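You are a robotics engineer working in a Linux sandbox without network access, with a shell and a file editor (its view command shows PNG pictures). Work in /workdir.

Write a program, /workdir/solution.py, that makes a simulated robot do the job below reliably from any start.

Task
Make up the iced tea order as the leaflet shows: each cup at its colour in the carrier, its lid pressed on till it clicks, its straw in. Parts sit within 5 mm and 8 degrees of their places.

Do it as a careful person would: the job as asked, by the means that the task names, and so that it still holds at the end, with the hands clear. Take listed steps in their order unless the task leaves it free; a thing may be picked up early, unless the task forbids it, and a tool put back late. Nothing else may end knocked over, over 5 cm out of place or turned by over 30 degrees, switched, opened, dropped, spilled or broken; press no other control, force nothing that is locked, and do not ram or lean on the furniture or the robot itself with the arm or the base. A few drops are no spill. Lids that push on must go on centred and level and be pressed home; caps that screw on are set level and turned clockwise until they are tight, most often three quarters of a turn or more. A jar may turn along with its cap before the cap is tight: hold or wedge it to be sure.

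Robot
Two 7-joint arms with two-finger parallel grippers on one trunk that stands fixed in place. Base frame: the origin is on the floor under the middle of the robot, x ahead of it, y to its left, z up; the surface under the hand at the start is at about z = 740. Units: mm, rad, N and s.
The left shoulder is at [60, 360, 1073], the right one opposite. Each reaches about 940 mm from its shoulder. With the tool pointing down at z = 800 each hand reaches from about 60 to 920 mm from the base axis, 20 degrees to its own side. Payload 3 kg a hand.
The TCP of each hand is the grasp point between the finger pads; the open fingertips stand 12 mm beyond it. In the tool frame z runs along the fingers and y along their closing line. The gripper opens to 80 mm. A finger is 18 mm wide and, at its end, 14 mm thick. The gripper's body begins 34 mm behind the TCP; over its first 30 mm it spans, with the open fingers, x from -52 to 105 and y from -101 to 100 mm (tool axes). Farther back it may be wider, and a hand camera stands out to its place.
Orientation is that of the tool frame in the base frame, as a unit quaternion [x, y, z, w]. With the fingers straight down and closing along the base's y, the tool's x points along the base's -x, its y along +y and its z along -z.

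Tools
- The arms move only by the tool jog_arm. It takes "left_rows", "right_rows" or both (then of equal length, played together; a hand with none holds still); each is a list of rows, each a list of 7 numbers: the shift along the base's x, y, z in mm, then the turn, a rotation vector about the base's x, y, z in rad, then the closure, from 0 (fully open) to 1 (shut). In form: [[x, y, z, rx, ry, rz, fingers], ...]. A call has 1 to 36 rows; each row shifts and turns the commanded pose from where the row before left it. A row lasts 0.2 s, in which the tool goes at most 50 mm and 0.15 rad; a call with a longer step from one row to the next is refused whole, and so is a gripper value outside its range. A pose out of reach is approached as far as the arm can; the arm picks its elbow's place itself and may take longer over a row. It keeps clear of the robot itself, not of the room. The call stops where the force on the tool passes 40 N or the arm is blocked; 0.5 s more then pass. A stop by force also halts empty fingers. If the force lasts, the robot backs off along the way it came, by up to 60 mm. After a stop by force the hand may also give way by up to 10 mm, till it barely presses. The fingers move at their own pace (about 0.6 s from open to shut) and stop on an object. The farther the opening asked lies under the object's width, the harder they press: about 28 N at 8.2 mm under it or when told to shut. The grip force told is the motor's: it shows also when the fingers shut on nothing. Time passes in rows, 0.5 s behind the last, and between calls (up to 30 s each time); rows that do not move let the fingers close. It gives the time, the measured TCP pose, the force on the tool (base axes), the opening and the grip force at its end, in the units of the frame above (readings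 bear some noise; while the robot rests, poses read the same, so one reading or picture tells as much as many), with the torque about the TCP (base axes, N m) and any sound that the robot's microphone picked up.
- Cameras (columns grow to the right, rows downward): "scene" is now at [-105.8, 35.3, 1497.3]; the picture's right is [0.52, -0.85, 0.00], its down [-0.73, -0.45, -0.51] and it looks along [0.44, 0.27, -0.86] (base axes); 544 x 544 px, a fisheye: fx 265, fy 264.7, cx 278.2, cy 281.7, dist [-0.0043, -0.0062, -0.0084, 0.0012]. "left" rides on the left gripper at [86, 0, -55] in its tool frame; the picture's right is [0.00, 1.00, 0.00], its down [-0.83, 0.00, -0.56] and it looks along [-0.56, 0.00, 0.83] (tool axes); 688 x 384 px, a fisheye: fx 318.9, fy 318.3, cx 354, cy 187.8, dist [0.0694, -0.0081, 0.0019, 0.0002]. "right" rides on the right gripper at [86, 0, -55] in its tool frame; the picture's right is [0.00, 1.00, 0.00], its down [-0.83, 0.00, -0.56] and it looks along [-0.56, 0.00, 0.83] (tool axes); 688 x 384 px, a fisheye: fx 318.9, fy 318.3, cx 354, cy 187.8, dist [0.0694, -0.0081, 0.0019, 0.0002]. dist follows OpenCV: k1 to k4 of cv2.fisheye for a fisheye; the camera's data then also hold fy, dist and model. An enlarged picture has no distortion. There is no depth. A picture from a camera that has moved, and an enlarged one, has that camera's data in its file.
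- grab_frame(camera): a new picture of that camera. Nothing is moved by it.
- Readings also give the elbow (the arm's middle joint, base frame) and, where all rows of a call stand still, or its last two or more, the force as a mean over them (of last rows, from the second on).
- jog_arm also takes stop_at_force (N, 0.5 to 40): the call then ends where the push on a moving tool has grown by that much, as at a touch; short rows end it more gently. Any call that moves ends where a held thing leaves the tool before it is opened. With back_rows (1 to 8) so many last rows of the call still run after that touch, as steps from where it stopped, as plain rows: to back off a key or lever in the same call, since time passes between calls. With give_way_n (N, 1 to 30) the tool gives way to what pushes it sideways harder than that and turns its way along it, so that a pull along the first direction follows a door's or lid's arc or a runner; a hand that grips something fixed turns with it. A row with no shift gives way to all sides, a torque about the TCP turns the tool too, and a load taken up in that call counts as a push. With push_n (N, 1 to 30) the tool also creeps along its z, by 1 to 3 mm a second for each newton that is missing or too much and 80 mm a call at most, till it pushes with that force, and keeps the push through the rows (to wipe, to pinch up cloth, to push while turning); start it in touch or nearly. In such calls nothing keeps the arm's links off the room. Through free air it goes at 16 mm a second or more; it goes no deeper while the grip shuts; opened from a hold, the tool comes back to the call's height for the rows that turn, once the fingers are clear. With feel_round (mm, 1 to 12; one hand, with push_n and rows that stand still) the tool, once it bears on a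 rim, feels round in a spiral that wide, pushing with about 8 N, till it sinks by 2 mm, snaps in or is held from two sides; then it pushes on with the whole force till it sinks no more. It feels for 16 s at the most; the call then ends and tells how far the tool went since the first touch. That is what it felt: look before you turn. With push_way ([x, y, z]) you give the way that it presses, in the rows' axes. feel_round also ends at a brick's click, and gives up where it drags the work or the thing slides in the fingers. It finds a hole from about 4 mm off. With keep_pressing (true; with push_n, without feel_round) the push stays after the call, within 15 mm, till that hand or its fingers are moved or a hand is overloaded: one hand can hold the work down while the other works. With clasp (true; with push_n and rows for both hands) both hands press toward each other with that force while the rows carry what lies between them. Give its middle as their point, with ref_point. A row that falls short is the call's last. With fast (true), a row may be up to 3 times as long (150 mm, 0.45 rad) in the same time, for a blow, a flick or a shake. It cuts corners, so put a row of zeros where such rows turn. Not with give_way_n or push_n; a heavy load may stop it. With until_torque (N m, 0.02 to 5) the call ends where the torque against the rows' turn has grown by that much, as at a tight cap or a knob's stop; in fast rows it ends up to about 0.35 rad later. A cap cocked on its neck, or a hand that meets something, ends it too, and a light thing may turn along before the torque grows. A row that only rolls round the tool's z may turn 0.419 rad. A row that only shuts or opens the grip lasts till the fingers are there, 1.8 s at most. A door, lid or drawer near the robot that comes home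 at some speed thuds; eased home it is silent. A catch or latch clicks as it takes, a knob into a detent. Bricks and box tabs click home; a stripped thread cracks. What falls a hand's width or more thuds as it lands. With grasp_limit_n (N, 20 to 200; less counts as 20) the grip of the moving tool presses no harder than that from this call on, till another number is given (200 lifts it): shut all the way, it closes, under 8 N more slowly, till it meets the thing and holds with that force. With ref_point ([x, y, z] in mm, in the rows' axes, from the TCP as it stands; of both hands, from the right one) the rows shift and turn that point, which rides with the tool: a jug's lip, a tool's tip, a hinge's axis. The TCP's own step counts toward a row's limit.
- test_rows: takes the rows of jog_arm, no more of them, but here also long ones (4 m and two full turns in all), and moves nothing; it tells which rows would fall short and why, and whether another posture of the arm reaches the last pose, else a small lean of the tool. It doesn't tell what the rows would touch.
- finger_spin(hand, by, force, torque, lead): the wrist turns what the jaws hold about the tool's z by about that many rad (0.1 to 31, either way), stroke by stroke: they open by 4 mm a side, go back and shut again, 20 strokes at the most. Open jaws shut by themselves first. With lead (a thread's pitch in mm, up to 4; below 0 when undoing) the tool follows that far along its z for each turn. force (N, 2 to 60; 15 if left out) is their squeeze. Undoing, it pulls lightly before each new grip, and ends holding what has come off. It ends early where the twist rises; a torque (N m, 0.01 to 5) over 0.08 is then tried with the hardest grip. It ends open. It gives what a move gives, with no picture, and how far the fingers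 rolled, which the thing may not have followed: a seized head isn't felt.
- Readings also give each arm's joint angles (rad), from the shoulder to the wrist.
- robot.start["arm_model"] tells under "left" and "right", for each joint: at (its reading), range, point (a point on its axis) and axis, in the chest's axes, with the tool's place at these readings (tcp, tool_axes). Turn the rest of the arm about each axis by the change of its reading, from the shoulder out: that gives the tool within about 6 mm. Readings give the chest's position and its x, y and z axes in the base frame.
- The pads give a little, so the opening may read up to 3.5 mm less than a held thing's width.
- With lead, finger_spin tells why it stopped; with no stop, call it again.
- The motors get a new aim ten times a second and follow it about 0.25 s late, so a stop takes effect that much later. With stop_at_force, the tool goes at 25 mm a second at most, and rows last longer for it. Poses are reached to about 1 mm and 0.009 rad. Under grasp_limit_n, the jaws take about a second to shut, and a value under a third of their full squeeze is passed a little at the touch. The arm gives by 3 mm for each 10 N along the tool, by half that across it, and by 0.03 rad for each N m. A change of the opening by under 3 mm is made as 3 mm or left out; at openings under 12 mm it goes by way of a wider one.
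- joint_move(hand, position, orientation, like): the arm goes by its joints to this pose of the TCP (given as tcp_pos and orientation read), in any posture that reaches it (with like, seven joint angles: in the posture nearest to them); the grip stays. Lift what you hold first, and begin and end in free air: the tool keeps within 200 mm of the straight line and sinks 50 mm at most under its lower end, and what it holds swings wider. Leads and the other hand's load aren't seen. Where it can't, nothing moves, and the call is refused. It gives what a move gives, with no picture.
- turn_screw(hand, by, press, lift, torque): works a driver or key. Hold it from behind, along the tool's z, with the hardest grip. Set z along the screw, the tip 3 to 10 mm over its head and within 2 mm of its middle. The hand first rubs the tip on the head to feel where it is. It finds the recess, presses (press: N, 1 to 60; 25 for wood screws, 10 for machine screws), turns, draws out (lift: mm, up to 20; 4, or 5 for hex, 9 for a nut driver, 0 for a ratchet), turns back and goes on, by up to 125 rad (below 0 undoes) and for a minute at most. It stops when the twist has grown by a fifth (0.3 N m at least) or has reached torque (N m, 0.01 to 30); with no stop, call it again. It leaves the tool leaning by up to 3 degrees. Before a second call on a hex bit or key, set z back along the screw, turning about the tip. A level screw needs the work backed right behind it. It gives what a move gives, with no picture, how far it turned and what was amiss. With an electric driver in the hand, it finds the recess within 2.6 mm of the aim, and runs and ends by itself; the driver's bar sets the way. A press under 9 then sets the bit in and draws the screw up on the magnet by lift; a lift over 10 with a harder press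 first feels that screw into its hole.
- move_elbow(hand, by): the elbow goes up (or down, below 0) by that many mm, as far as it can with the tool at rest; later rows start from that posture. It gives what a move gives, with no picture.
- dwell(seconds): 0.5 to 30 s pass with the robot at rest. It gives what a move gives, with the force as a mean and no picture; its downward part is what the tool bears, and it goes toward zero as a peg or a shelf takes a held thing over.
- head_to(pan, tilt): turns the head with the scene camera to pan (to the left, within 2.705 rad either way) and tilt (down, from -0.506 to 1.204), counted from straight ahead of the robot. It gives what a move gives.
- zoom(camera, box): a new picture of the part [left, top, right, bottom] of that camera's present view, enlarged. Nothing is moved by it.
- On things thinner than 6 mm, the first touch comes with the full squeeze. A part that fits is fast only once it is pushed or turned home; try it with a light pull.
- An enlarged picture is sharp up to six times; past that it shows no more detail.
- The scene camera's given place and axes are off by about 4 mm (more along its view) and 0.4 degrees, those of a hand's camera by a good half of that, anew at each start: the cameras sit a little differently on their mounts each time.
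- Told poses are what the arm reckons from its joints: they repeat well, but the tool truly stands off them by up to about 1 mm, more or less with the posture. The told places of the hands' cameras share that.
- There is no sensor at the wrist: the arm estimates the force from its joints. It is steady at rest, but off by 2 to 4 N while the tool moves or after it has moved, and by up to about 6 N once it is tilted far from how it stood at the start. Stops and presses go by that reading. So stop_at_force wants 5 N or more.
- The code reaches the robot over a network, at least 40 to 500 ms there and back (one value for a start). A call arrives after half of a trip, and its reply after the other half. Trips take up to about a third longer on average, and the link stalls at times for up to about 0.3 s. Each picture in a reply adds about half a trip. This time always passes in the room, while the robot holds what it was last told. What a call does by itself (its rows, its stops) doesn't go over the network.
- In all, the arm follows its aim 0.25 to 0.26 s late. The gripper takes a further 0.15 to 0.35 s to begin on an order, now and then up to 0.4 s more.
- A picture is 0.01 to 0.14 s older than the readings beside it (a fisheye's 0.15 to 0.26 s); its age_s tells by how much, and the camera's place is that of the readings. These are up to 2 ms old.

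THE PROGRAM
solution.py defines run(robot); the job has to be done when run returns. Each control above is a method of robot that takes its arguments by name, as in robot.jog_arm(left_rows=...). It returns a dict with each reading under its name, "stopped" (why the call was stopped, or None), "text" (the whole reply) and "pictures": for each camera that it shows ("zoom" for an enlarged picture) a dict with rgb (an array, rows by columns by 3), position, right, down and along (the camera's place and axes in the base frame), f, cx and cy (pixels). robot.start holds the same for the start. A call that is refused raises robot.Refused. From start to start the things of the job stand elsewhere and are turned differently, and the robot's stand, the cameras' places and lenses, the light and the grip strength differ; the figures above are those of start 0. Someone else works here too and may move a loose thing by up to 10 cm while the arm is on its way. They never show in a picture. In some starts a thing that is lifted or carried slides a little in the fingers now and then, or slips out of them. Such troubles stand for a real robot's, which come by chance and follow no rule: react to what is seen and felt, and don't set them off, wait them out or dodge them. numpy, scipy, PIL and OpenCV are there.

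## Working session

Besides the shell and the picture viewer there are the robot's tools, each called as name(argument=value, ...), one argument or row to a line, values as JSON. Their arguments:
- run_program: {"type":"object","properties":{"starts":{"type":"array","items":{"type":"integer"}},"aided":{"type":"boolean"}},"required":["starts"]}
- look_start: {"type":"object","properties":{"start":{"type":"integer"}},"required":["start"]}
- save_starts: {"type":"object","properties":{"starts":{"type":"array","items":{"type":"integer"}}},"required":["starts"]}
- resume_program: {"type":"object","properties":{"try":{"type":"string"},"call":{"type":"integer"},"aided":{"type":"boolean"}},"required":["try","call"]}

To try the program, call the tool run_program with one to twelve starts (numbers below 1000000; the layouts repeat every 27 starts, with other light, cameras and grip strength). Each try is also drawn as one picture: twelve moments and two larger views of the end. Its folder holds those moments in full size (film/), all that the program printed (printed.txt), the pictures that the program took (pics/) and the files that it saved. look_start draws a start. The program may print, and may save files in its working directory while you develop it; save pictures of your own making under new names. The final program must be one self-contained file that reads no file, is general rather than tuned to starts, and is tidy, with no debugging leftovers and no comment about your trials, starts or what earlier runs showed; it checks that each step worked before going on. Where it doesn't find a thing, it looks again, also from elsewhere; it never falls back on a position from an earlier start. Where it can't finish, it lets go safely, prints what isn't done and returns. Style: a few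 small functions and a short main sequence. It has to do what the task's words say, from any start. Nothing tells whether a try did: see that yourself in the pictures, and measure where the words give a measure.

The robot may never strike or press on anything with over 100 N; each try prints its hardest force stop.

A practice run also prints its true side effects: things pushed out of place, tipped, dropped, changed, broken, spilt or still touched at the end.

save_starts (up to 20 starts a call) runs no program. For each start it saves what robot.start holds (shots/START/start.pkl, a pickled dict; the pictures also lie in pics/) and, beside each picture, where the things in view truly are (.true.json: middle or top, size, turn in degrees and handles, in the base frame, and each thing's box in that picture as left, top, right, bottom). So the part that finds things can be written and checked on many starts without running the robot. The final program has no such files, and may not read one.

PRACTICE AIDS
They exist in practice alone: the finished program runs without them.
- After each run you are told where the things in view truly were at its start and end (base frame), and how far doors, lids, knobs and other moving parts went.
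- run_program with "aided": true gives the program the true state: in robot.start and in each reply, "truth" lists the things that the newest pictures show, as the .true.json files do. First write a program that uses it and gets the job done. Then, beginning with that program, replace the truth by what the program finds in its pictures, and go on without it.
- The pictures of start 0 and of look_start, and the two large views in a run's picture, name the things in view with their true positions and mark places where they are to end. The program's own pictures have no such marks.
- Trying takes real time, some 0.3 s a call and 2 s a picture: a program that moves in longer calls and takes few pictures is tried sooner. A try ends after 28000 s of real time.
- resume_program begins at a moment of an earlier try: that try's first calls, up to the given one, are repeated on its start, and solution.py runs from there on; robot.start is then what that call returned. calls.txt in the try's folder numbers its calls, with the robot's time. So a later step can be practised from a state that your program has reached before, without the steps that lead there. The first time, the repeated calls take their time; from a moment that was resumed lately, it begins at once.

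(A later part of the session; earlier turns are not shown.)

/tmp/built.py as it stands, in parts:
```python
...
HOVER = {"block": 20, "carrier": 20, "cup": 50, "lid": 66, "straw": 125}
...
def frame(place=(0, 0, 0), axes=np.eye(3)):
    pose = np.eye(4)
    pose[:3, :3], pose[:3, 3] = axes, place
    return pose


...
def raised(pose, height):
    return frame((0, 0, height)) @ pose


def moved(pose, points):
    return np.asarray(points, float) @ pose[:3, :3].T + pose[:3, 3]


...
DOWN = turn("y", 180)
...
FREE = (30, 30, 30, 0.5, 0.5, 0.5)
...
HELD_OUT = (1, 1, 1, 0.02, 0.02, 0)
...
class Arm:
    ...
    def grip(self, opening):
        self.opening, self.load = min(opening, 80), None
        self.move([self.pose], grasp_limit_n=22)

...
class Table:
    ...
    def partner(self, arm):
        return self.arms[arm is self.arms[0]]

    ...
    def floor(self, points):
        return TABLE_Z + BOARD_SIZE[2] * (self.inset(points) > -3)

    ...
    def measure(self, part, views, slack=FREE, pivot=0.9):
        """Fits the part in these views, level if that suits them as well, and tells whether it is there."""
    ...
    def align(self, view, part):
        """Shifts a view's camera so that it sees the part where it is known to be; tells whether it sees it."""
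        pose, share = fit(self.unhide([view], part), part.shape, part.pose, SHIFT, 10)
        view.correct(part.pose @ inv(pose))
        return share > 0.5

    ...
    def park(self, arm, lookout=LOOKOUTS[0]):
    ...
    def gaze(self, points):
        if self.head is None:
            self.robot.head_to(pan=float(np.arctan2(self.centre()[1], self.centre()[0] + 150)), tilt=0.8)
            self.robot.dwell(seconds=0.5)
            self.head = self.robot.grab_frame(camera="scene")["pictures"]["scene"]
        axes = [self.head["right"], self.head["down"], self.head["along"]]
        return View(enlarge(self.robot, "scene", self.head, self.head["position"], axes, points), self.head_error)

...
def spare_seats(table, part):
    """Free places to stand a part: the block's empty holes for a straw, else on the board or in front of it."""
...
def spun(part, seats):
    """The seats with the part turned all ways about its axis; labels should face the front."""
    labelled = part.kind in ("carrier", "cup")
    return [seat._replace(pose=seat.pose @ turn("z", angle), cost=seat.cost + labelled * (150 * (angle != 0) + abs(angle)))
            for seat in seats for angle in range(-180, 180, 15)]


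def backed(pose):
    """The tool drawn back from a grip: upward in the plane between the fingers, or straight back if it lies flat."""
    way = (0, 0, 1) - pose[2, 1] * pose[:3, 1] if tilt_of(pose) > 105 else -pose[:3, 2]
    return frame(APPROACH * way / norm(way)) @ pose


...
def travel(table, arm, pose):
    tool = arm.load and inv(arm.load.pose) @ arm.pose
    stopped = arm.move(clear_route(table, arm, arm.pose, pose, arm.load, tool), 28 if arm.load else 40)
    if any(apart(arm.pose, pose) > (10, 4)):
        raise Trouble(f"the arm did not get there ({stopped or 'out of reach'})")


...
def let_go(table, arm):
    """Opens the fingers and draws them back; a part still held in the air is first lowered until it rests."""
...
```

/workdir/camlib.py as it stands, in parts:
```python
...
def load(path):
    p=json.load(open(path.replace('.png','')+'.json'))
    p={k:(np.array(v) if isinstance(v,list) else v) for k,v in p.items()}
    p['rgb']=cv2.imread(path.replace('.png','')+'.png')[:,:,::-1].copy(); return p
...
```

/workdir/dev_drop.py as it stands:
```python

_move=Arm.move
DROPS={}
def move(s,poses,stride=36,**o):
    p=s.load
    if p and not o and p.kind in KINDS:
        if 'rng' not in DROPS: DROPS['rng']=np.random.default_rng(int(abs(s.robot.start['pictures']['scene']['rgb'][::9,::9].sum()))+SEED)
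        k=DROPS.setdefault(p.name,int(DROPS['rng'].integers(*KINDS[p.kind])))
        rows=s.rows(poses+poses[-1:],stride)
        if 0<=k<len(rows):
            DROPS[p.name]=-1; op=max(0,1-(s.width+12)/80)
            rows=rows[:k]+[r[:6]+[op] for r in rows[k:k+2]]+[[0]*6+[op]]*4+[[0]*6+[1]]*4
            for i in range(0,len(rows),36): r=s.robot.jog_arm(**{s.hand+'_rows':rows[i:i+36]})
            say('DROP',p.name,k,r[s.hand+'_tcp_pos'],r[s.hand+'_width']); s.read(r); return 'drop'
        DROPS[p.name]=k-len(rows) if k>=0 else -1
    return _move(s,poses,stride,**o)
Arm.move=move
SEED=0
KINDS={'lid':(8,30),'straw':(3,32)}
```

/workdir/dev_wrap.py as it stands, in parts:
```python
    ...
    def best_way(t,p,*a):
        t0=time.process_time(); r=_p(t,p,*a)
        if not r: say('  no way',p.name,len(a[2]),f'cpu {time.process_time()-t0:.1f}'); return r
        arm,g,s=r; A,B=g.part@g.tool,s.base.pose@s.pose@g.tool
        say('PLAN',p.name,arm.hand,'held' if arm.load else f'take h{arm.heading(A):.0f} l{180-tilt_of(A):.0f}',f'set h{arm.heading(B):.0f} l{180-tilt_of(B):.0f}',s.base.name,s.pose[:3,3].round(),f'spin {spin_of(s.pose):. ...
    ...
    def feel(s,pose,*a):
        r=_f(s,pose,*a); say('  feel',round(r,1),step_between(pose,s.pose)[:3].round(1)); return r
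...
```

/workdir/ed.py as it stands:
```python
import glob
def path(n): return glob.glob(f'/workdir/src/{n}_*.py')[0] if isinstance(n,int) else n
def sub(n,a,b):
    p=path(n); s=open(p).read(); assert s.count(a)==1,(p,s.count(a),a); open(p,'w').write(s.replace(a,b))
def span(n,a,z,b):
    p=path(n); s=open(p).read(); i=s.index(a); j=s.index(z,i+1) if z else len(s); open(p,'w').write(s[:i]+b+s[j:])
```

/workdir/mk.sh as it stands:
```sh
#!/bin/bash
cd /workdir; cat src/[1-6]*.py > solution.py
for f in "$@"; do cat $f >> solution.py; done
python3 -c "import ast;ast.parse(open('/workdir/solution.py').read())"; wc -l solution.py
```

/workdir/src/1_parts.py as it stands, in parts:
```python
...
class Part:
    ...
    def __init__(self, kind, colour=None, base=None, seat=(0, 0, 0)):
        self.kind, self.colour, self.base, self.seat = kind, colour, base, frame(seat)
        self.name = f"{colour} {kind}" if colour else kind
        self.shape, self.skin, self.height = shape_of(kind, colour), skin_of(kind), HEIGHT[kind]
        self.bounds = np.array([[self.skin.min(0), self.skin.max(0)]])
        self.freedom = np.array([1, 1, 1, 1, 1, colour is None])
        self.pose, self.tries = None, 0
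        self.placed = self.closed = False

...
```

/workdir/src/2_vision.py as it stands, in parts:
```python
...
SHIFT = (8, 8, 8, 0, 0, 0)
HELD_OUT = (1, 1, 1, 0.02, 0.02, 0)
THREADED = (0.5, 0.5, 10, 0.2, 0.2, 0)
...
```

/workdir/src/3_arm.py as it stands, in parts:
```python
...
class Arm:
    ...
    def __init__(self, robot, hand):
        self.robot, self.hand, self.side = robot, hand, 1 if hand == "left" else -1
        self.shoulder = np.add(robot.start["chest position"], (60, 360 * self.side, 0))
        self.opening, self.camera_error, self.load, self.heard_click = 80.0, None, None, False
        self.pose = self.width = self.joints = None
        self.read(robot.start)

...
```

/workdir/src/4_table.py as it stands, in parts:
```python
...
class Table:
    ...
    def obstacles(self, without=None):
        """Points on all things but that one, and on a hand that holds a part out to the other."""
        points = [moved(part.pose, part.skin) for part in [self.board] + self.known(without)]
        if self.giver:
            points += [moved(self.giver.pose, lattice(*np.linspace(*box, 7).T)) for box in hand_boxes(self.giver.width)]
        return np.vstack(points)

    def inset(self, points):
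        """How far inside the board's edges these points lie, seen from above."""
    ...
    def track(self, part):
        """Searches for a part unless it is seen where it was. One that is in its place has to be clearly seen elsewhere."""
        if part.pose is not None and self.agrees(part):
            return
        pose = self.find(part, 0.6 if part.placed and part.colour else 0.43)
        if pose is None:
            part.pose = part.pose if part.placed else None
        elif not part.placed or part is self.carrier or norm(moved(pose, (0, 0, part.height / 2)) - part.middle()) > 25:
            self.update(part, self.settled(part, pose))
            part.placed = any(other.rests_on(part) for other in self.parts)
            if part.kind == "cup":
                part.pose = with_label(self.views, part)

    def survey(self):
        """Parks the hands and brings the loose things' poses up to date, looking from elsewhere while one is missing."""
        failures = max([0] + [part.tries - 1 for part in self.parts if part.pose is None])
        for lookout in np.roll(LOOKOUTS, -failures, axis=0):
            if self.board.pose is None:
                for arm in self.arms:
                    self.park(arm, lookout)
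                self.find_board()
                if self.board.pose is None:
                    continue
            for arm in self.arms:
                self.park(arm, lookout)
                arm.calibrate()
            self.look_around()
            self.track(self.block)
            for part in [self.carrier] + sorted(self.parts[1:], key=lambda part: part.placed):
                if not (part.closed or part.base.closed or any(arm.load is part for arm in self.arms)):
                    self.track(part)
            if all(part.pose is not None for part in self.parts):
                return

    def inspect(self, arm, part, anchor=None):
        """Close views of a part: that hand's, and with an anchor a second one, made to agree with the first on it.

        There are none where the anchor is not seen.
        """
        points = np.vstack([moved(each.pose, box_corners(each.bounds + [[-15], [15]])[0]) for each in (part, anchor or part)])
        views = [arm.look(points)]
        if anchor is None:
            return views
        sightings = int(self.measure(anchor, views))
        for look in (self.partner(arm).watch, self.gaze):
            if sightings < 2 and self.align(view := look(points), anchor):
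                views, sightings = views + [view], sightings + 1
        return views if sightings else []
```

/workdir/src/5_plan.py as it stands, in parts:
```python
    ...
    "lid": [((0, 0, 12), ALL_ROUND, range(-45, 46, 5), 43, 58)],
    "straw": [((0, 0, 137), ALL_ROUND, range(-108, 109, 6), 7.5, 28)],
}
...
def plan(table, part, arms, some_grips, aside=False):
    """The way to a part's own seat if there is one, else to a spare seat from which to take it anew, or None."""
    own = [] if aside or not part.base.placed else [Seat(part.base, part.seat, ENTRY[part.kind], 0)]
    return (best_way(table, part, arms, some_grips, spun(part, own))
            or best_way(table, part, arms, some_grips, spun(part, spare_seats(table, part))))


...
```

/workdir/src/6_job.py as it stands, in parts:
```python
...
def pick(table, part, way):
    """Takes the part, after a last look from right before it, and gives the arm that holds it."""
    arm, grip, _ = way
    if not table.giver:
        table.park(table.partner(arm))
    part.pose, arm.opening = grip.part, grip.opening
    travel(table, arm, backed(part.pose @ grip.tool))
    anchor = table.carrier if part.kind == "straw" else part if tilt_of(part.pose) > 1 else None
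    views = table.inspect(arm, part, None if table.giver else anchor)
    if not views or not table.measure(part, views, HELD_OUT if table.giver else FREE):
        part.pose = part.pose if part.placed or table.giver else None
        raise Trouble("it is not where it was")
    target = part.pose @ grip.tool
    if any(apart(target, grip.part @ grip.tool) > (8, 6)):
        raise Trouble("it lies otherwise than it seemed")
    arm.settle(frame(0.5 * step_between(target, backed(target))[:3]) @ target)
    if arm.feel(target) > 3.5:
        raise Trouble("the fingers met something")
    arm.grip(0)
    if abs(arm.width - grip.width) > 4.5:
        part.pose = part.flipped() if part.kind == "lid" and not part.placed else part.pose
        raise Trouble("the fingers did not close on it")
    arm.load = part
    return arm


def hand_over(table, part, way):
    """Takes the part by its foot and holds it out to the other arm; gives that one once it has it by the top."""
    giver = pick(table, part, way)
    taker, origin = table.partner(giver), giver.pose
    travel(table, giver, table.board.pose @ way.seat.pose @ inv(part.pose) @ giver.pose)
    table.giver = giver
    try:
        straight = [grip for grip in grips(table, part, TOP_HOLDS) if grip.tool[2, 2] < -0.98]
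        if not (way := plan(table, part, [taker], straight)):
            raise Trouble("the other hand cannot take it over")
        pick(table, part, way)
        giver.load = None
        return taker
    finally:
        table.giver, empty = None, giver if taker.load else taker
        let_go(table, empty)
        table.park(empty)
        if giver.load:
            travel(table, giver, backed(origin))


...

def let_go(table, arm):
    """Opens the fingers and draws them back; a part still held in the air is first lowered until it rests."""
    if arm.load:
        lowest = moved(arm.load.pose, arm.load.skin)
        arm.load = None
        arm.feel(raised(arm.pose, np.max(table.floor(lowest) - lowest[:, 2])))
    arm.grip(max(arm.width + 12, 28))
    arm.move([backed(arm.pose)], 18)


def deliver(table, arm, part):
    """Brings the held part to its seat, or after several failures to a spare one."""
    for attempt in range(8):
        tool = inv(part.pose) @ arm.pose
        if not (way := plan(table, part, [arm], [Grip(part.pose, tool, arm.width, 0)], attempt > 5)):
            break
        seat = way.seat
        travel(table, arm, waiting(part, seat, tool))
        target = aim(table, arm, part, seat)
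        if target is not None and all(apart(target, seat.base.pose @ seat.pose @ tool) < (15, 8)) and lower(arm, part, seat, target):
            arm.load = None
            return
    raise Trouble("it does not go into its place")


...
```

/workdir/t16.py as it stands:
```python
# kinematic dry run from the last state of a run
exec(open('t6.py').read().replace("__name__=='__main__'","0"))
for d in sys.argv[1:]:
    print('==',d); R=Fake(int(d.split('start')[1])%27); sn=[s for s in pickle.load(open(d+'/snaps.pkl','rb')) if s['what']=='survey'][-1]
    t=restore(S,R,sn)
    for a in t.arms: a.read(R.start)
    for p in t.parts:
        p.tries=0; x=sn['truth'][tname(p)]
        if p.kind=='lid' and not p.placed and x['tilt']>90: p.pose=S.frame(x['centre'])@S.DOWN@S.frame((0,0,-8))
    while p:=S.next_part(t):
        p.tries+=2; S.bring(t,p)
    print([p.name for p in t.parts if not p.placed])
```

```bash
cd /workdir; cat > tt.sh <<'E'
#!/bin/bash
grep -v "zoom\|^  align.*[0-9]  \[" runs/$1/trace.txt | sed "s/ cpu.*//; s/{'stop_at_force': \([0-9]*\)}/stop\1/; s/{'grasp_limit_n': 22}/grip/; s/the force on the tool changed.*/F/; s/hand would fall short//; s/(1 is at the shoulder)//" | cut -c1-${2:-135}
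E
chmod +x tt.sh; ./tt.sh 018_start5 | sed -n 8,200p | awk '/^#[0-9]+ (left|right) :/{n++; if(n>2)next} !/^#[0-9]+ (left|right) :/{n=0} {print}'
```

```text
PRINT yellow lid: the fingers did not close on it
#10 t699.8 left grip [743.8, 199.4, 781.4] F [-0.8, -0.2, 1.2] w 27.9 []
  no way yellow lid 24
  no way yellow lid 144
PLAN yellow lid left take h76 l30 set h-89 l60 board [ 104. -170.  230.] spin 75
  measure yellow lid 1 1.00  [744.6, 197.2, 760.3] t179.7 s-86 | err [-0.4, -1.8, 0.3] T t180 y-133.0
  measure yellow lid 2 0.99  [744.6, 197.2, 760.3] t179.6 s-5 | err [-0.4, -1.8, 0.3] T t180 y-133.0
#24 t721.8 left stop6 [745.8, 198.6, 769.8] F [-1.4, -0.1, 3.2] w 79.8 []
  feel 1.1 [ 0.8 -0.6 -0.5]
#25 t723.9 left grip [745.8, 198.6, 769.8] F [-1.5, -0.1, 3.3] w 61.9 []
  no way yellow lid 24
PLAN yellow lid right take h52 l83 set h45 l10 board [220. -55.  12.] spin 75
  measure yellow lid 1 0.85  [539.0, -68.3, 971.0] t89.7 s-14 | err [1.0, -0.3, -1.0] T t90 y1.0
#33 t745.0 right stop6 [539.2, -82.9, 970.0] F [0.7, -1.2, -3.0] w 56.9 []
  feel 1.1 [1.  0.5 0. ]
#34 t746.8 right grip [537.9, -83.1, 969.9] F [-1.2, -1.1, -2.1] w 42.6 []
#35 t748.2 left grip [538.9, -58.8, 972.4] F [-2.2, 1.7, 1.8] w 73.9 []
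PLAN yellow lid right held set h135 l10 yellow cup [ 0.  0. 89.] spin 165
  measure yellow cup 1 1.00  [656.1, 148.8, 803.5] t0.0 s-90 | err [1.1, -0.2, -0.5] T t0 y-90.0
  measure yellow lid 2 0.99  [635.7, 168.6, 919.3] t0.0 s75 | err [0.7, -0.4, 0.3] T t1 y30.0
  aim [635.7, 168.6, 919.3] t0.0 s75 | err [0.7, -0.4, 0.3] T t1 y30.0 change [0.6 0.3]
#45 t770.9 right stop6 [656.7, 147.2, 869.0] F [-0.4, -1.7, 4.3] w 42.6 []
  feel 2.4 [-0.1  0.1  2.4]
#46 t773.0 right {'push_n': 17} [657.1, 148.1, 867.1] F [-0.6, -2.3, 16.7] w 42.6 ['heard: snap']
  lower True
#47 t775.2 right grip [657.0, 148.1, 867.5] F [-0.5, -1.9, 1.1] w 54.6 []
  measure carrier 1 0.96  [656.9, 66.0, 771.0] t0.0 s-90 | err [1.9, 0.0, 0.0] T t0 y-90.0
  measure yellow lid 2 0.95  [656.7, 149.0, 852.7] t0.0 s-90 | err [1.7, 0.0, -0.3] T t0 y31.0
CONFIRM yellow lid True [656.7, 149.0, 853.3] t0.0 s-90 | err [1.7, 0.0, 0.3] T t0 y31.0
  no way red straw 24
  no way red straw 48
  no way red straw 72
  no way red straw 72
PLAN yellow lid left take h-43 l0 set h-43 l0 board [-318.  -52.  105.] spin 0
  measure yellow lid 1 0.95  [654.6, 149.4, 853.3] t0.0 s-90 | err [-0.4, 0.4, 0.3] T t0 y31.0
#65 t807.6 left stop6 [653.9, 148.8, 866.9] F [-2.9, -0.1, 0.4] w 56.7 []
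  feel 0.9 [-0.7 -0.6 -0.1]
#66 t809.6 left grip [653.7, 148.7, 867.1] F [-1.6, -0.1, -0.7] w 42.8 []
#67 t817.5 left stop12 [653.8, 328.2, 867.2] F [-0.3, -1.6, 4.6] w 42.6 []
#68 t819.7 left stop12 [654.0, 363.5, 867.2] F [-1.1, -2.9, 1.8] w 42.6 []
PRINT red straw: no hand could get at it
#69 t821.1 left grip [653.8, 363.8, 866.3] F [-0.7, 0.2, 0.4] w 54.8 []
PLAN red straw right take h72 l19 set h180 l72 red lid [  0.   0. -85.] spin -90
  measure carrier 1 0.93  [658.2, 273.9, 771.0] t0.0 s-89 | err [0.2, -2.1, -0.0] T t0 y-89.0
  measure red straw 2 0.93  [736.6, -8.6, 756.9] t89.8 s72 | err [-0.4, -1.6, 0.9] T t90 y162.0
#83 t850.2 right stop6 [717.9, -65.9, 768.7] F [0.4, -1.8, 1.0] w 29.6 []
  feel 0.7 [ 0.3 -0.   0.6]
#84 t852.7 right grip [717.7, -65.9, 768.8] F [0.4, -2.0, 0.8] w 6.5 []
PLAN red straw right held set h181 l72 red lid [  0.   0. -85.] spin -90
  measure red lid 1 0.40 FAIL [660.3, 190.7, 853.3] t0.0 s-89 | err [0.3, -2.3, 0.3] T t0 y146.0
  measure red straw 3 0.61  [688.5, 191.1, 961.5] t3.2 s-179 | err [-1.5, 1.1, 2.5] T t4 y-134.0
  aim [688.5, 191.1, 961.5] t3.2 s-179 | err [-1.5, 1.1, 2.5] T t4 y-134.0 change [7.  3.1]
#92 t870.4 right stop6 [648.6, 190.2, 897.1] F [-0.8, -0.2, 4.5] w 6.7 []
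  feel 3.8 [-0.5  0.6  3.7]
  lower True
#93 t871.8 right grip [648.5, 190.0, 895.1] F [-1.7, -1.4, 0.4] w 27.7 []
  measure red lid 1 1.00  [659.7, 193.1, 853.3] t0.0 s-89 | err [-0.3, 0.1, 0.3] T t0 y146.0
  measure red straw 2 0.50 FAIL [660.3, 190.7, 835.0] t0.0 s-89 | err [1.3, -1.3, -0.0] T t0 y-134.0
CONFIRM red straw False None 
  found block [786.1, 47.5, 768.5] t0.0 s91 [0.49] | err [0.1, 1.5, 0.5] T t0 y-90.0
  found red straw None None 
  found yellow straw [787.0, 46.2, 841.9] t0.0 s138 [0.51] | err [1.0, 0.2, 9.9] T t0 y-90.0
  found red straw [659.7, 193.1, 835.0] t0.0 s-89 [0.5] | err [0.7, 1.1, -0.0] T t0 y-134.0
PLAN yellow straw left take h-27 l6 set h1 l6 yellow lid [  0.   0. -85.] spin -105
  measure carrier 1 0.00 FAIL [658.2, 273.9, 771.0] t0.0 s-89 | err [0.2, -2.1, 0.0] T t0 y-89.0
  measure yellow straw 3 0.81  [788.2, 44.2, 829.3] t0.0 s138 | err [2.2, -1.8, -2.7] T t0 y-90.0
PRINT yellow straw: it lies otherwise than it seemed
PLAN yellow straw left take h-16 l6 set h1 l6 yellow lid [  0.   0. -85.] spin 15
  measure carrier 1 0.00 FAIL [658.2, 273.9, 771.0] t0.0 s-89 | err [0.2, -2.1, 0.0] T t0 y-89.0
  measure yellow straw 3 0.77  [788.0, 44.4, 829.6] t0.0 s-91 | err [2.0, -1.6, -2.4] T t0 y-90.0
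#129 t929.8 left stop6 [787.1, 44.5, 894.9] F [-1.4, 0.9, 0.7] w 26.9 []
  feel 0.8 [-0.5  0.  -0.6]
#130 t931.8 left grip [787.1, 44.5, 895.0] F [-1.2, 0.8, 0.9] w 7.1 []
PLAN yellow straw left held set h0 l6 yellow lid [  0.   0. -85.] spin 15
  measure yellow lid 1 1.00  [655.7, 360.0, 853.3] t0.0 s-89 | err [-1.3, -1.0, 0.3] T t0 y31.0
  measure yellow straw 2 1.00  [681.8, 355.8, 961.7] t0.0 s-74 | err [-2.2, -1.2, 0.7] T t0 y-73.0
  aim [681.8, 355.8, 961.7] t0.0 s-74 | err [-2.2, -1.2, 0.7] T t0 y-73.0 change [4.2 0.3]
#138 t947.7 left stop6 [659.4, 360.5, 898.2] F [-0.9, -0.5, 2.1] w 7.1 ["stopped in row 30 (left hand): F
  feel 2.0 [ 0.6 -0.3  1.9]
  lower True
#139 t949.2 left grip [659.4, 360.5, 898.2] F [-0.8, -0.7, 1.5] w 28.1 []
  measure yellow lid 1 1.00  [656.0, 360.3, 853.3] t0.0 s-89 | err [-1.0, -0.7, 0.3] T t0 y31.0
  measure yellow straw 2 1.00  [655.5, 360.0, 835.1] t0.2 s-89 | err [-1.5, -1.0, 0.1] T t0 y-73.0
CONFIRM yellow straw True [655.5, 360.0, 835.1] t0.2 s-89 | err [-1.5, -1.0, 0.1] T t0 y-73.0
PLAN red straw left take h-14 l0 set h-14 l0 red lid [  0.   0. -85.] spin 0
  measure carrier 1 0.91  [656.8, 275.9, 771.0] t0.0 s-89 | err [-1.2, -0.1, 0.0] T t0 y-89.0
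  measure red straw 2 1.00  [658.5, 191.9, 835.0] t0.0 s-89 | err [-1.5, -0.1, 0.0] T t0 y-134.0
#158 t976.2 left stop6 [658.1, 191.9, 901.2] F [-0.9, 0.4, 1.9] w 29.8 []
  feel 0.4 [-0.4 -0.   0.2]
#159 t978.5 left grip [658.1, 192.0, 901.3] F [-0.6, 0.6, 2.0] w 7.6 []
PLAN red straw left held set h-15 l0 red lid [  0.   0. -85.] spin 0
  measure red lid 1 1.00  [658.8, 191.7, 853.3] t0.0 s-89 | err [-1.2, -0.3, 0.3] T t0 y146.0
  measure red straw 2 0.99  [687.2, 186.9, 959.4] t0.0 s-89 | err [-0.8, -0.1, 0.4] T t0 y-135.0
  aim [687.2, 186.9, 959.4] t0.0 s-89 | err [-0.8, -0.1, 0.4] T t0 y-135.0 change [0.5 0. ]
#166 t991.7 left stop6 [658.9, 191.7, 901.2] F [-0.5, -0.9, 2.7] w 7.6 ["stopped in row 30 (left hand): F
  feel 1.6 [ 0.2 -0.4  1.5]
  lower True
#167 t993.1 left grip [658.9, 191.7, 901.2] F [-0.7, -1.0, 1.8] w 28.6 []
  measure red lid 1 0.99  [658.6, 191.8, 853.3] t0.0 s-89 | err [-1.4, -0.2, 0.3] T t0 y146.0
  measure red straw 2 1.00  [658.7, 191.8, 835.1] t0.5 s-89 | err [-0.3, -0.2, 0.1] T t0 y-135.0
CONFIRM red straw True [658.7, 191.8, 835.1] t0.5 s-89 | err [-0.3, -0.2, 0.1] T t0 y-135.0
PRINT The order is made up.
PRINT calls 177
```

```bash
cd /workdir && ./tt.sh 019_start1 | awk '/^#[0-9]+ (left|right) :/{n++; if(n>1)next} !/^#[0-9]+ (left|right) :/{n=0} {print}' | grep -v "no way" | head -75
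```

```text
  found green straw None None 
  found green straw [740.9, 72.8, 757.6] t88.1 s-87 [0.79] | err [-0.1, -3.2, 1.6] T t90 y-177.0
PLAN red lid right take h-3 l40 set h-3 l40 board [319. -22. 105.] spin -0
  measure red lid 1 0.99  [672.5, -33.5, 853.3] t0.0 s-89 | err [-0.5, -0.5, 0.3] T t0 y80.0
#14 t548.2 right stop6 [668.7, -33.5, 869.4] F [1.3, 0.5, -0.1] w 58.0 []
  feel 0.7 [ 0.3 -0.2 -0.6]
#15 t550.0 right grip [668.7, -33.4, 869.8] F [1.1, 0.7, -1.1] w 42.5 []
#16 t557.9 right stop12 [671.7, -209.7, 870.0] F [0.4, 0.7, -0.2] w 42.5 []
#17 t560.4 right stop12 [673.6, -249.2, 870.3] F [1.1, 1.0, -0.6] w 42.5 []
PRINT green straw: no hand could get at it
#18 t561.8 right grip [673.6, -249.1, 870.3] F [1.2, 0.4, -0.6] w 54.4 []
  found carrier [677.6, -162.3, 771.0] t0.0 s-88 [0.51] | err [1.6, 0.7, 0.0] T t0 y-89.0
PLAN block left take h-89 l0 set h-89 l0 board [40. 76. 12.] spin 180
  measure block 1 0.82  [768.9, 70.1, 765.6] t0.0 s91 | err [0.9, -0.9, -2.4] T t0 y-89.0
#32 t592.3 left stop6 [766.8, 130.3, 776.3] F [-1.5, -1.0, 0.8] w 58.0 []
  feel 1.0 [-0.6  0.2 -0.8]
#33 t594.1 left grip [766.9, 130.2, 776.4] F [-1.3, -0.7, 0.8] w 40.0 []
#34 t596.8 left stop12 [768.0, 89.5, 776.1] F [-2.1, 0.0, -0.8] w 40.0 []
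PRINT green straw: no hand could get at it
#35 t598.3 left grip [768.1, 89.7, 776.2] F [-1.9, 0.0, -0.1] w 51.8 []
  found carrier [677.7, -162.3, 771.0] t0.0 s-89 [0.48] | err [1.7, 0.7, 0.0] T t0 y-89.0
#42 left : row 12, 13, 14 (row 12: the arm would meet the other arm; short by 59.0 mm and 0.436 rad; another posture of the arm reaches
PLAN green straw left take h-87 l20 set h-194 l72 green lid [  0.   0. -85.] spin -105
  measure carrier 1 0.81  [677.3, -159.4, 771.0] t0.0 s-89 | err [1.3, 3.6, -0.0] T t0 y-89.0
  measure green straw 2 0.91  [741.5, 80.4, 757.8] t89.1 s-87 | err [0.5, 4.4, 1.8] T t90 y-177.0
#50 t626.5 left stop6 [739.1, 140.8, 769.5] F [-2.7, -1.6, 0.0] w 28.4 []
  feel 1.0 [ 0.8  0.4 -0.3]
#51 t628.6 left grip [739.1, 140.3, 769.7] F [-1.3, -1.3, 0.5] w 6.5 []
#52 left : row 5, 6, 7 (row 5: the arm would meet the other arm; short by 36.0 mm and 0.262 rad; another posture of the arm reaches the
#54 left : row 3, 4, 5, 6, 7 (row 3: the arm is stretched; short by 19.0 mm and 0.297 rad; another posture of the arm reaches the last 
PLAN green straw left held set h-164 l72 block [50.  0.  5.] spin 105
  measure block 1 0.70  [770.0, 26.1, 758.1] t0.0 s91 | err [1.0, -3.9, -9.9] T t0 y-89.0
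  measure green straw 2 0.71  [775.8, 80.5, 937.8] t1.9 s-163 | err [5.8, 0.5, -12.2] T t1 y121.0
  aim [775.8, 80.5, 937.8] t1.9 s-163 | err [5.8, 0.5, -12.2] T t1 y121.0 change [17.8  1.6]
#61 left : row 5, 6, 7 (row 5: the arm would meet the other arm; short by 53.0 mm and 0.0 rad; another posture of the arm reaches the l
PLAN green straw left held set h-179 l74 green lid [  0.   0. -85.] spin -90
  measure green lid 1 0.45 FAIL [678.2, -158.9, 853.3] t0.0 s-89 | err [1.2, 3.1, 0.3] T t0 y26.0
  align green lid 0.00 FAIL [0. 0. 0.]
  measure green straw 2 0.93  [697.2, -159.4, 979.0] t0.0 s-179 | err [-4.8, -0.4, 7.0] T t1 y105.0
  aim [697.2, -159.4, 979.0] t0.0 s-179 | err [-4.8, -0.4, 7.0] T t1 y105.0 change [21.8  0.2]
#68 left : row 1, 2, 3, 4, 5 (row 1: the arm would meet the other arm; short by 20.0 mm and 0.0 rad; another posture of the arm reaches
#70 left : row 1, 2, 3, 4, 5, 6, 7 (row 1: the arm would meet the other arm; short by 20.0 mm and 0.0 rad; another posture of the arm r
PRINT green straw: it does not go into its place
#73 t648.1 left stop6 [686.3, -159.2, 992.9] F [2.4, -0.9, -2.5] w 6.5 ["stopped in row 14 (left hand): F
  feel 108.7 [  0.3   0.3 108.7]
#74 t649.7 left grip [686.3, -159.1, 992.5] F [1.4, -0.4, -2.8] w 28.4 []
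#75 t651.1 left {} [686.2, -159.2, 1028.9] F [1.5, -1.5, -2.3] w 28.4 ['heard: thud']
  measure green lid 1 1.00  [676.6, -163.2, 853.3] t0.0 s-89 | err [-0.4, -1.2, 0.3] T t0 y26.0
  measure green straw 2 0.00 FAIL [678.2, -158.9, 835.0] t0.0 s-89 | err [14.2, 49.1, 41.0] T t90 y86.0
CONFIRM green straw False None 
  found block None None 
  found green straw [664.7, -208.8, 794.2] t90.6 s-4 [0.91] | err [0.7, -0.8, 0.2] T t90 y86.0
#85 left : row 2, 3, 4, 5, 6, 7, 8, 9, 10, 11, 12, 13, 14 (row 2: the arm would meet the other arm; short by 32.0 mm and 0.122 rad; ano
#105 right : row 2, 3, 4, 5, 6, 7, 8, 9, 10, 11, 12, 13, 14 (row 2: the arm would meet the other arm; short by 49.0 mm and 0.14 rad; no
#125 left : row 2, 3, 4, 5, 6, 7, 8, 9, 10, 11, 12, 13, 14 (row 2: the arm would meet the other arm; short by 32.0 mm and 0.838 rad; an
#145 left : row 2, 3, 4, 5, 6, 7, 8, 9, 10 (row 2: the arm would meet the other arm; short by 27.0 mm and 0.873 rad; another posture of
#150 left : row 2, 3, 4, 5, 6, 7, 8, 9, 10, 11, 12 (row 2: the arm would meet the other arm; short by 21.0 mm and 0.663 rad; another po
#155 right : row 2, 3, 4, 5, 6, 7, 8, 9, 10, 11, 12, 13, 14 (row 2: the arm would meet the other arm; short by 59.0 mm and 0.14 rad; no
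PRINT green straw: no hand could get at it
  found block None None 
#167 left : row 2, 3, 4, 5, 6, 7, 8, 9, 10, 11, 12, 13, 14 (row 2: the arm would meet the other arm; short by 32.0 mm and 0.122 rad; an
#187 right : row 2, 3, 4, 5, 6, 7, 8, 9, 10, 11, 12, 13, 14 (row 2: the arm would meet the other arm; short by 49.0 mm and 0.14 rad; no
#207 left : row 2, 3, 4, 5, 6, 7, 8, 9, 10, 11, 12, 13, 14 (row 2: the arm would meet the other arm; short by 32.0 mm and 0.838 rad; an
#227 left : row 2, 3, 4, 5, 6, 7, 8, 9, 10 (row 2: the arm would meet the other arm; short by 27.0 mm and 0.873 rad; another posture of
#232 left : row 2, 3, 4, 5, 6, 7, 8, 9, 10, 11, 12 (row 2: the arm would meet the other arm; short by 21.0 mm and 0.663 rad; another po
#237 right : row 2, 3, 4, 5, 6, 7, 8, 9, 10, 11, 12, 13, 14 (row 2: the arm would meet the other arm; short by 59.0 mm and 0.14 rad; no
PRINT green straw: no hand could get at it
  found block None None 
#249 left : row 2, 3, 4, 5, 6, 7, 8, 9, 10, 11, 12, 13, 14 (row 2: the arm would meet the other arm; short by 32.0 mm and 0.122 rad; an
#269 right : row 2, 3, 4, 5, 6, 7, 8, 9, 10, 11, 12, 13, 14 (row 2: the arm would meet the other arm; short by 49.0 mm and 0.14 rad; no
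#289 left : row 2, 3, 4, 5, 6, 7, 8, 9, 10, 11, 12, 13, 14 (row 2: the arm would meet the other arm; short by 32.0 mm and 0.838 rad; an
#309 left : row 2, 3, 4, 5, 6, 7, 8, 9, 10 (row 2: the arm would meet the other arm; short by 27.0 mm and 0.873 rad; another posture of
#314 left : row 2, 3, 4, 5, 6, 7, 8, 9, 10, 11, 12 (row 2: the arm would meet the other arm; short by 21.0 mm and 0.663 rad; another po
#319 right : row 2, 3, 4, 5, 6, 7, 8, 9, 10, 11, 12, 13, 14 (row 2: the arm would meet the other arm; short by 59.0 mm and 0.14 rad; no
PRINT green straw: no hand could get at it
```

```bash
cd /workdir && python3 - <<'E'
from ed import *
sub(5,'ALL_ROUND, range(-108, 109, 6), 7.5, 28)','ALL_ROUND, range(-48, 49, 6), 7.5, 28)')
sub(1,'self.freedom = np.array([1, 1, 1, 1, 1, colour is None])','self.freedom = np.array([1, 1, 0, 0, 0, 1] if kind == "block" else [1, 1, 1, 1, 1, colour is None])')
sub(4,'part.pose = part.pose if part.placed else None','part.pose = part.pose if part.placed or part is self.block else None')
sub(4,'''            if all(part.pose is not None for part in self.parts):
                return
''','''            if all(part.pose is not None for part in self.parts):
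                break
        for arm in self.arms:
            self.park(arm)
''')
sub(4,'''        if anchor is None:
            return views
''','''        if self.giver:
            return views + [self.gaze(points)]
        if anchor is None:
            return views
''')
sub(2,'HELD_OUT = (1, 1, 1, 0.02, 0.02, 0)','HELD_OUT = (1, 1, 1, 0.05, 0.05, 0)')
sub(6,'table.measure(part, views, HELD_OUT if table.giver else FREE)','table.measure(part, views, *((HELD_OUT, 0.2) if table.giver else ()))')
sub(5,'''    return (best_way(table, part, arms, some_grips, spun(part, own))
            or best_way(table, part, arms, some_grips, spun(part, spare_seats(table, part))))''','''    spare = spare_seats(table, part) if part.kind != "straw" or any(arm.load for arm in table.arms) else []
    return best_way(table, part, arms, some_grips, spun(part, own)) or best_way(table, part, arms, some_grips, spun(part, spare))''')
sub(3,'self.pose = self.width = self.joints = None','self.pose = self.width = self.joints = self.origin = None')
sub(6,'''    arm.load = part
    return arm''','''    arm.load, arm.origin = part, frame(table.giver.origin[:3, 3]) @ DOWN if table.giver else arm.pose
    return arm''')
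sub(6,'taker, origin = table.partner(giver), giver.pose','taker = table.partner(giver)')
sub(6,'''        table.park(empty)
        if giver.load:
            travel(table, giver, backed(origin))
''','''        table.park(empty)
''')
span(6,'def let_go','def deliver','''def let_go(table, arm):
    """Opens the fingers and draws them back; a part still held in the air is first set down where it was taken."""
    if arm.load:
        with suppress(Trouble):
            travel(table, arm, raised(arm.origin, HOVER[arm.load.kind] + 40))
    if arm.load:
        points, arm.load = moved(arm.load.pose, arm.load.skin), None
        arm.feel(raised(arm.pose, np.max(table.floor(points) - points[:, 2])))
    arm.grip(max(arm.width + 12, 28))
    arm.move([backed(arm.pose)], 18)


''')
sub('dev_drop.py',"KINDS={'lid':(8,30),'straw':(3,32)}","KINDS={'lid':(8,26),'straw':(3,24)}")
E
./mk.sh dev_wrap.py dev_drop.py; python3 t16.py runs/017_start{20,1} runs/019_start1
```

```text
1265 solution.py
== runs/017_start20
  red lid       right take h33 l45 c5/8 set h33 l45 c103/80 board [318. -51. 105.] spin -0 cpu 0.8
yellow straw: no hand could get at it
  yellow straw  left  take h-68 l5 c1/34 set h-94 l0 c193/195 board [ -30. -170.  230.] spin -180 cpu 0.4
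  yellow straw  right take h73 l84 c71/29 set h101 l6 c27/43 cpu 0.5
[]
== runs/017_start1
  red lid       right take h-3 l40 c4/5 set h-3 l40 c103/90 board [319. -22. 105.] spin -0 cpu 0.9
green straw: no hand could get at it
  block         left  take h-89 l0 c6/18 set h-89 l0 c8/18 board [40. 76. 12.] spin 180 cpu 0.2
green straw: no hand could get at it
  green straw   left  take h-86 l2 c1/16 set h-89 l0 c200/178 board [ -30. -170.  230.] spin -180 cpu 0.3
  green straw   right take h78 l84 c69/52 set h1 l6 c27/24 cpu 0.4
[]
== runs/019_start1
  green straw   left  take h-184 l47 c22/37 set h1 l42 c24/26 cpu 0.5
[]
```

run_program(
  starts=[1,13,3,7,16,22],
  aided=true,
)

```text
start 1: the program ran to its end; ended at 920 s after 492 calls; force stops 0; side effects: none; picture: runs/020_start1/film.png
truly, at the start (base frame, mm): pulp cup carrier middle [598.0, 38.0, 771.0], turned 136.0 degrees; yellow tea cup middle [792.0, 234.0, 800.0], turned -119.0 degrees; yellow straw middle [768.0, 71.0, 832.0], turned -89.0 degrees; green tea cup middle [700.0, 401.0, 800.0], turned -12.0 degrees; green straw middle [770.0, 21.0, 832.0], turned -89.0 degrees; red tea cup middle [662.0, 220.0, 800.0], turned -15.0 degrees; red straw middle [767.0, 121.0, 832.0], turned -89.0 degrees; yellow cup lid middle [722.0, -231.0, 760.0], turned 41.0 degrees; green cup lid middle [795.0, -117.0, 760.0], turned 0.0 degrees; red cup lid middle [611.0, -126.0, 760.0], turned 87.0 degrees; grey prep board middle [693.0, 69.0, 746.0], turned -89.0 degrees; wooden straw block middle [768.0, 71.0, 768.0], turned -89.0 degrees
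truly, at the end (base frame, mm): 
green lid: it slipped out of the fingers
yellow lid: it slipped out of the fingers
yellow lid: the fingers did not close on it
yellow lid: the other hand cannot take it over
yellow lid: the fingers did not close on it
yellow lid: the other hand cannot take it over
yellow lid: the fingers did not close on it
yellow lid: the other hand cannot take it over
yellow lid: the fingers did not close on it
yellow lid: the other hand cannot take it over
red straw: it slipped out of the fingers
green straw: it slipped out of the fingers
green straw: it lies otherwise than it seemed
green straw: it lies otherwise than it seemed
green straw: it lies otherwise than it seemed
green straw: it lies otherwise than it seemed
green straw: it lies otherwise than it seemed
green straw: it lies otherwise than it seemed
green straw: it lies otherwise than it seemed
green straw: it lies otherwise than it seemed
Not done: yellow lid, green straw, yellow straw
calls 492 cpu 127

start 13: the program ran to its end; ended at 934 s after 537 calls; force stops 1, the hardest at 40 N; side effects: none; picture: runs/020_start13/film.png
truly, at the start (base frame, mm): pulp cup carrier middle [587.0, 120.0, 771.0], turned -127.0 degrees; yellow tea cup middle [734.0, 302.0, 800.0], turned -57.0 degrees; yellow straw middle [765.0, 90.0, 832.0], turned -90.0 degrees; green tea cup middle [707.0, 467.0, 800.0], turned 67.0 degrees; green straw middle [765.0, 40.0, 832.0], turned -90.0 degrees; red tea cup middle [583.0, 306.0, 800.0], turned -87.0 degrees; red straw middle [765.0, 140.0, 832.0], turned -90.0 degrees; yellow cup lid middle [694.0, -242.0, 760.0], turned 28.0 degrees; green cup lid middle [804.0, -129.0, 760.0], turned 171.0 degrees; red cup lid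 middle [588.0, -112.0, 760.0], turned 82.0 degrees; grey prep board middle [690.0, 90.0, 746.0], turned -90.0 degrees; wooden straw block middle [765.0, 90.0, 768.0], turned -90.0 degrees
truly, at the end (base frame, mm): pulp cup carrier middle [647.0, -145.0, 771.0], turned -90.0 degrees; yellow tea cup middle [648.0, -60.0, 804.0], turned -90.0 degrees; yellow straw middle [648.0, -60.0, 835.0], turned -107.0 degrees; green tea cup middle [647.0, -146.0, 804.0], turned -90.0 degrees; green straw middle [988.0, -189.0, 744.0], turned -3.0 degrees; red tea cup middle [647.0, -230.0, 804.0], turned -91.0 degrees; red straw middle [641.0, 174.0, 756.0], turned -59.0 degrees; yellow cup lid middle [648.0, -60.0, 853.0], turned 50.0 degrees; green cup lid middle [647.0, -146.0, 853.0], turned 12.0 degrees; red cup lid middle [647.0, -230.0, 853.0], turned 177.0 degrees
red lid: it slipped out of the fingers
red lid: no hand could get at it
red lid: the fingers did not close on it
green lid: it slipped out of the fingers
green lid: the fingers did not close on it
yellow lid: it slipped out of the fingers
yellow lid: it slipped out of the fingers
red lid: no hand could get at it
red lid: no hand could get at it
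red lid: no hand could get at it
red lid: no hand could get at it
red lid: the fingers did not close on it
red straw: it slipped out of the fingers
red straw: the fingers met something
red straw: no hand could get at it
green straw: it slipped out of the fingers
green straw: no hand could get at it
green straw: no hand could get at it
red straw: no hand could get at it
red straw: no hand could get at it
red straw: no hand could get at it
green straw: no hand could get at it
green straw: no hand could get at it
green straw: no hand could get at it
red straw: no hand could get at it
red straw: no hand could get at it
red straw: no hand could get at it
green straw: no hand could get at it
green straw: no hand could get at it
green straw: no hand could get at it
Not done: red straw, green straw
calls 537 cpu 161

start 3: the program ran to its end; ended at 1340 s after 578 calls; force stops 0; side effects: none; picture: runs/020_start3/film.png
truly, at the start (base frame, mm): pulp cup carrier middle [587.0, 132.0, 771.0], turned 21.0 degrees; yellow tea cup middle [795.0, 293.0, 800.0], turned 59.0 degrees; yellow straw middle [777.0, 111.0, 832.0], turned -90.0 degrees; green tea cup middle [711.0, 442.0, 800.0], turned 27.0 degrees; green straw middle [777.0, 61.0, 832.0], turned -90.0 degrees; red tea cup middle [639.0, 285.0, 800.0], turned -63.0 degrees; red straw middle [778.0, 161.0, 832.0], turned -90.0 degrees; yellow cup lid middle [697.0, -218.0, 760.0], turned 44.0 degrees; green cup lid middle [782.0, -24.0, 760.0], turned 91.0 degrees; red cup lid middle [573.0, -126.0, 760.0], turned 11.0 degrees; grey prep board middle [702.0, 111.0, 746.0], turned -90.0 degrees; wooden straw block middle [777.0, 111.0, 768.0], turned -90.0 degrees
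truly, at the end (base frame, mm): pulp cup carrier middle [687.0, 348.0, 771.0], turned -91.0 degrees; yellow tea cup middle [689.0, 432.0, 804.0], turned -94.0 degrees; yellow straw middle [690.0, 433.0, 835.0], turned 135.0 degrees; green tea cup middle [687.0, 348.0, 804.0], turned -91.0 degrees; green straw middle [687.0, 348.0, 835.0], turned -92.0 degrees; red tea cup middle [685.0, 263.0, 804.0], turned -94.0 degrees; red straw middle [685.0, 262.0, 835.0], turned -81.0 degrees; yellow cup lid middle [689.0, 432.0, 853.0], turned 70.0 degrees; green cup lid middle [687.0, 348.0, 853.0], turned 99.0 degrees; red cup lid middle [685.0, 263.0, 853.0], turned -22.0 degrees
red lid: it slipped out of the fingers
red lid: no hand could get at it
red lid: it lies otherwise than it seemed
green lid: it slipped out of the fingers
yellow lid: it slipped out of the fingers
yellow lid: the fingers did not close on it
green straw: it slipped out of the fingers
green straw: it is not where it was
green straw: no hand could get at it
yellow straw: it slipped out of the fingers
yellow straw: no hand could get at it
yellow straw: no hand could get at it
green straw: no hand could get at it
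yellow straw: no hand could get at it
The order is made up.
calls 578 cpu 207

start 7: the program ran to its end; ended at 1727 s after 797 calls; force stops 0; side effects: none; picture: runs/020_start7/film.png
truly, at the start (base frame, mm): pulp cup carrier middle [679.0, 115.0, 771.0], turned -89.0 degrees; yellow tea cup middle [773.0, 261.0, 800.0], turned 179.0 degrees; yellow straw middle [809.0, 116.0, 832.0], turned -89.0 degrees; green tea cup middle [740.0, 431.0, 800.0], turned 36.0 degrees; green straw middle [810.0, 66.0, 832.0], turned -89.0 degrees; red tea cup middle [672.0, 315.0, 800.0], turned -89.0 degrees; red straw middle [809.0, 166.0, 832.0], turned -89.0 degrees; yellow cup lid middle [741.0, -236.0, 760.0], turned 18.0 degrees; green cup lid middle [785.0, -61.0, 760.0], turned 168.0 degrees; red cup lid middle [659.0, -103.0, 760.0], turned 90.0 degrees; grey prep board middle [734.0, 116.0, 746.0], turned -89.0 degrees; wooden straw block middle [809.0, 117.0, 768.0], turned -89.0 degrees
truly, at the end (base frame, mm): pulp cup carrier middle [693.0, -111.0, 771.0], turned -93.0 degrees; yellow tea cup middle [698.0, -26.0, 804.0], turned -93.0 degrees; yellow straw middle [699.0, -26.0, 835.0], turned -96.0 degrees; green tea cup middle [694.0, -112.0, 804.0], turned -93.0 degrees; green straw middle [810.0, 67.0, 832.0], turned -89.0 degrees; red tea cup middle [690.0, -194.0, 804.0], turned -92.0 degrees; red straw middle [689.0, -194.0, 835.0], turned 103.0 degrees; yellow cup lid middle [698.0, -26.0, 853.0], turned 71.0 degrees; green cup lid middle [699.0, -116.0, 857.0], turned -8.0 degrees; red cup lid middle [690.0, -194.0, 853.0], turned 108.0 degrees
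red lid: it slipped out of the fingers
green lid: the fingers did not close on it
green lid: it slipped out of the fingers
green lid: no hand could get at it
yellow lid: it slipped out of the fingers
green lid: the fingers did not close on it
green lid: no hand could get at it
green lid: it slipped out of the fingers
green lid: it slipped out of the fingers
green cup: it lies otherwise than it seemed
green cup: it is not where it was
green cup: it lies otherwise than it seemed
green cup: it is not where it was
green cup: it is not where it was
green cup: it is not where it was
green cup: it is not where it was
green cup: it lies otherwise than it seemed
red straw: it slipped out of the fingers
yellow straw: it slipped out of the fingers
Not done: green cup, green lid, green straw
calls 797 cpu 355

start 16: the program ran to its end; ended at 676 s after 373 calls; force stops 0; side effects: none; picture: runs/020_start16/film.png
truly, at the start (base frame, mm): pulp cup carrier middle [565.0, 50.0, 771.0], turned -80.0 degrees; yellow tea cup middle [755.0, 281.0, 800.0], turned 153.0 degrees; yellow straw middle [730.0, 61.0, 832.0], turned -90.0 degrees; green tea cup middle [704.0, 437.0, 800.0], turned 131.0 degrees; green straw middle [730.0, 11.0, 832.0], turned -90.0 degrees; red tea cup middle [618.0, 251.0, 800.0], turned 46.0 degrees; red straw middle [730.0, 111.0, 832.0], turned -90.0 degrees; yellow cup lid middle [685.0, -272.0, 760.0], turned 103.0 degrees; green cup lid middle [725.0, -79.0, 760.0], turned 57.0 degrees; red cup lid middle [583.0, -135.0, 760.0], turned -160.0 degrees; grey prep board middle [655.0, 61.0, 746.0], turned -90.0 degrees; wooden straw block middle [730.0, 61.0, 768.0], turned -90.0 degrees
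truly, at the end (base frame, mm): pulp cup carrier middle [600.0, 59.0, 771.0], turned -90.0 degrees; yellow tea cup middle [602.0, 143.0, 804.0], turned -91.0 degrees; yellow straw middle [601.0, 142.0, 835.0], turned 145.0 degrees; green tea cup middle [600.0, 59.0, 804.0], turned -89.0 degrees; green straw middle [600.0, 59.0, 835.0], turned -90.0 degrees; red tea cup middle [601.0, -25.0, 804.0], turned -90.0 degrees; red straw middle [600.0, -25.0, 835.0], turned -61.0 degrees; yellow cup lid middle [602.0, 143.0, 853.0], turned 172.0 degrees; green cup lid middle [600.0, 59.0, 853.0], turned 65.0 degrees; red cup lid middle [601.0, -25.0, 853.0], turned 168.0 degrees
yellow lid: it slipped out of the fingers
yellow lid: it lies otherwise than it seemed
red straw: it slipped out of the fingers
yellow straw: it slipped out of the fingers
The order is made up.
calls 373 cpu 106

start 22: the program ran to its end; ended at 599 s after 354 calls; force stops 0; side effects: none; picture: runs/020_start22/film.png
truly, at the start (base frame, mm): pulp cup carrier middle [564.0, 227.0, 771.0], turned 8.0 degrees; yellow tea cup middle [763.0, 366.0, 800.0], turned -158.0 degrees; yellow straw middle [765.0, 192.0, 832.0], turned -91.0 degrees; green tea cup middle [715.0, 476.0, 800.0], turned 48.0 degrees; green straw middle [764.0, 142.0, 832.0], turned -91.0 degrees; red tea cup middle [663.0, 373.0, 800.0], turned -87.0 degrees; red straw middle [766.0, 242.0, 832.0], turned -91.0 degrees; yellow cup lid middle [725.0, -96.0, 760.0], turned -157.0 degrees; green cup lid middle [790.0, 11.0, 760.0], turned -36.0 degrees; red cup lid middle [591.0, -49.0, 760.0], turned 80.0 degrees; grey prep board middle [690.0, 194.0, 746.0], turned -91.0 degrees; wooden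 straw block middle [765.0, 192.0, 768.0], turned -91.0 degrees
truly, at the end (base frame, mm): pulp cup carrier middle [635.0, 169.0, 771.0], turned -92.0 degrees; yellow tea cup middle [638.0, 254.0, 804.0], turned -94.0 degrees; yellow straw middle [638.0, 254.0, 835.0], turned -78.0 degrees; green tea cup middle [636.0, 169.0, 804.0], turned -92.0 degrees; green straw middle [636.0, 169.0, 835.0], turned -78.0 degrees; red tea cup middle [633.0, 85.0, 804.0], turned -91.0 degrees; red straw middle [633.0, 86.0, 835.0], turned -93.0 degrees; yellow cup lid middle [638.0, 254.0, 853.0], turned -173.0 degrees; green cup lid middle [636.0, 169.0, 853.0], turned -89.0 degrees; red cup lid middle [633.0, 85.0, 853.0], turned 118.0 degrees
red lid: it slipped out of the fingers
green lid: it slipped out of the fingers
yellow lid: it slipped out of the fingers
yellow straw: it slipped out of the fingers
The order is made up.
calls 354 cpu 103
```

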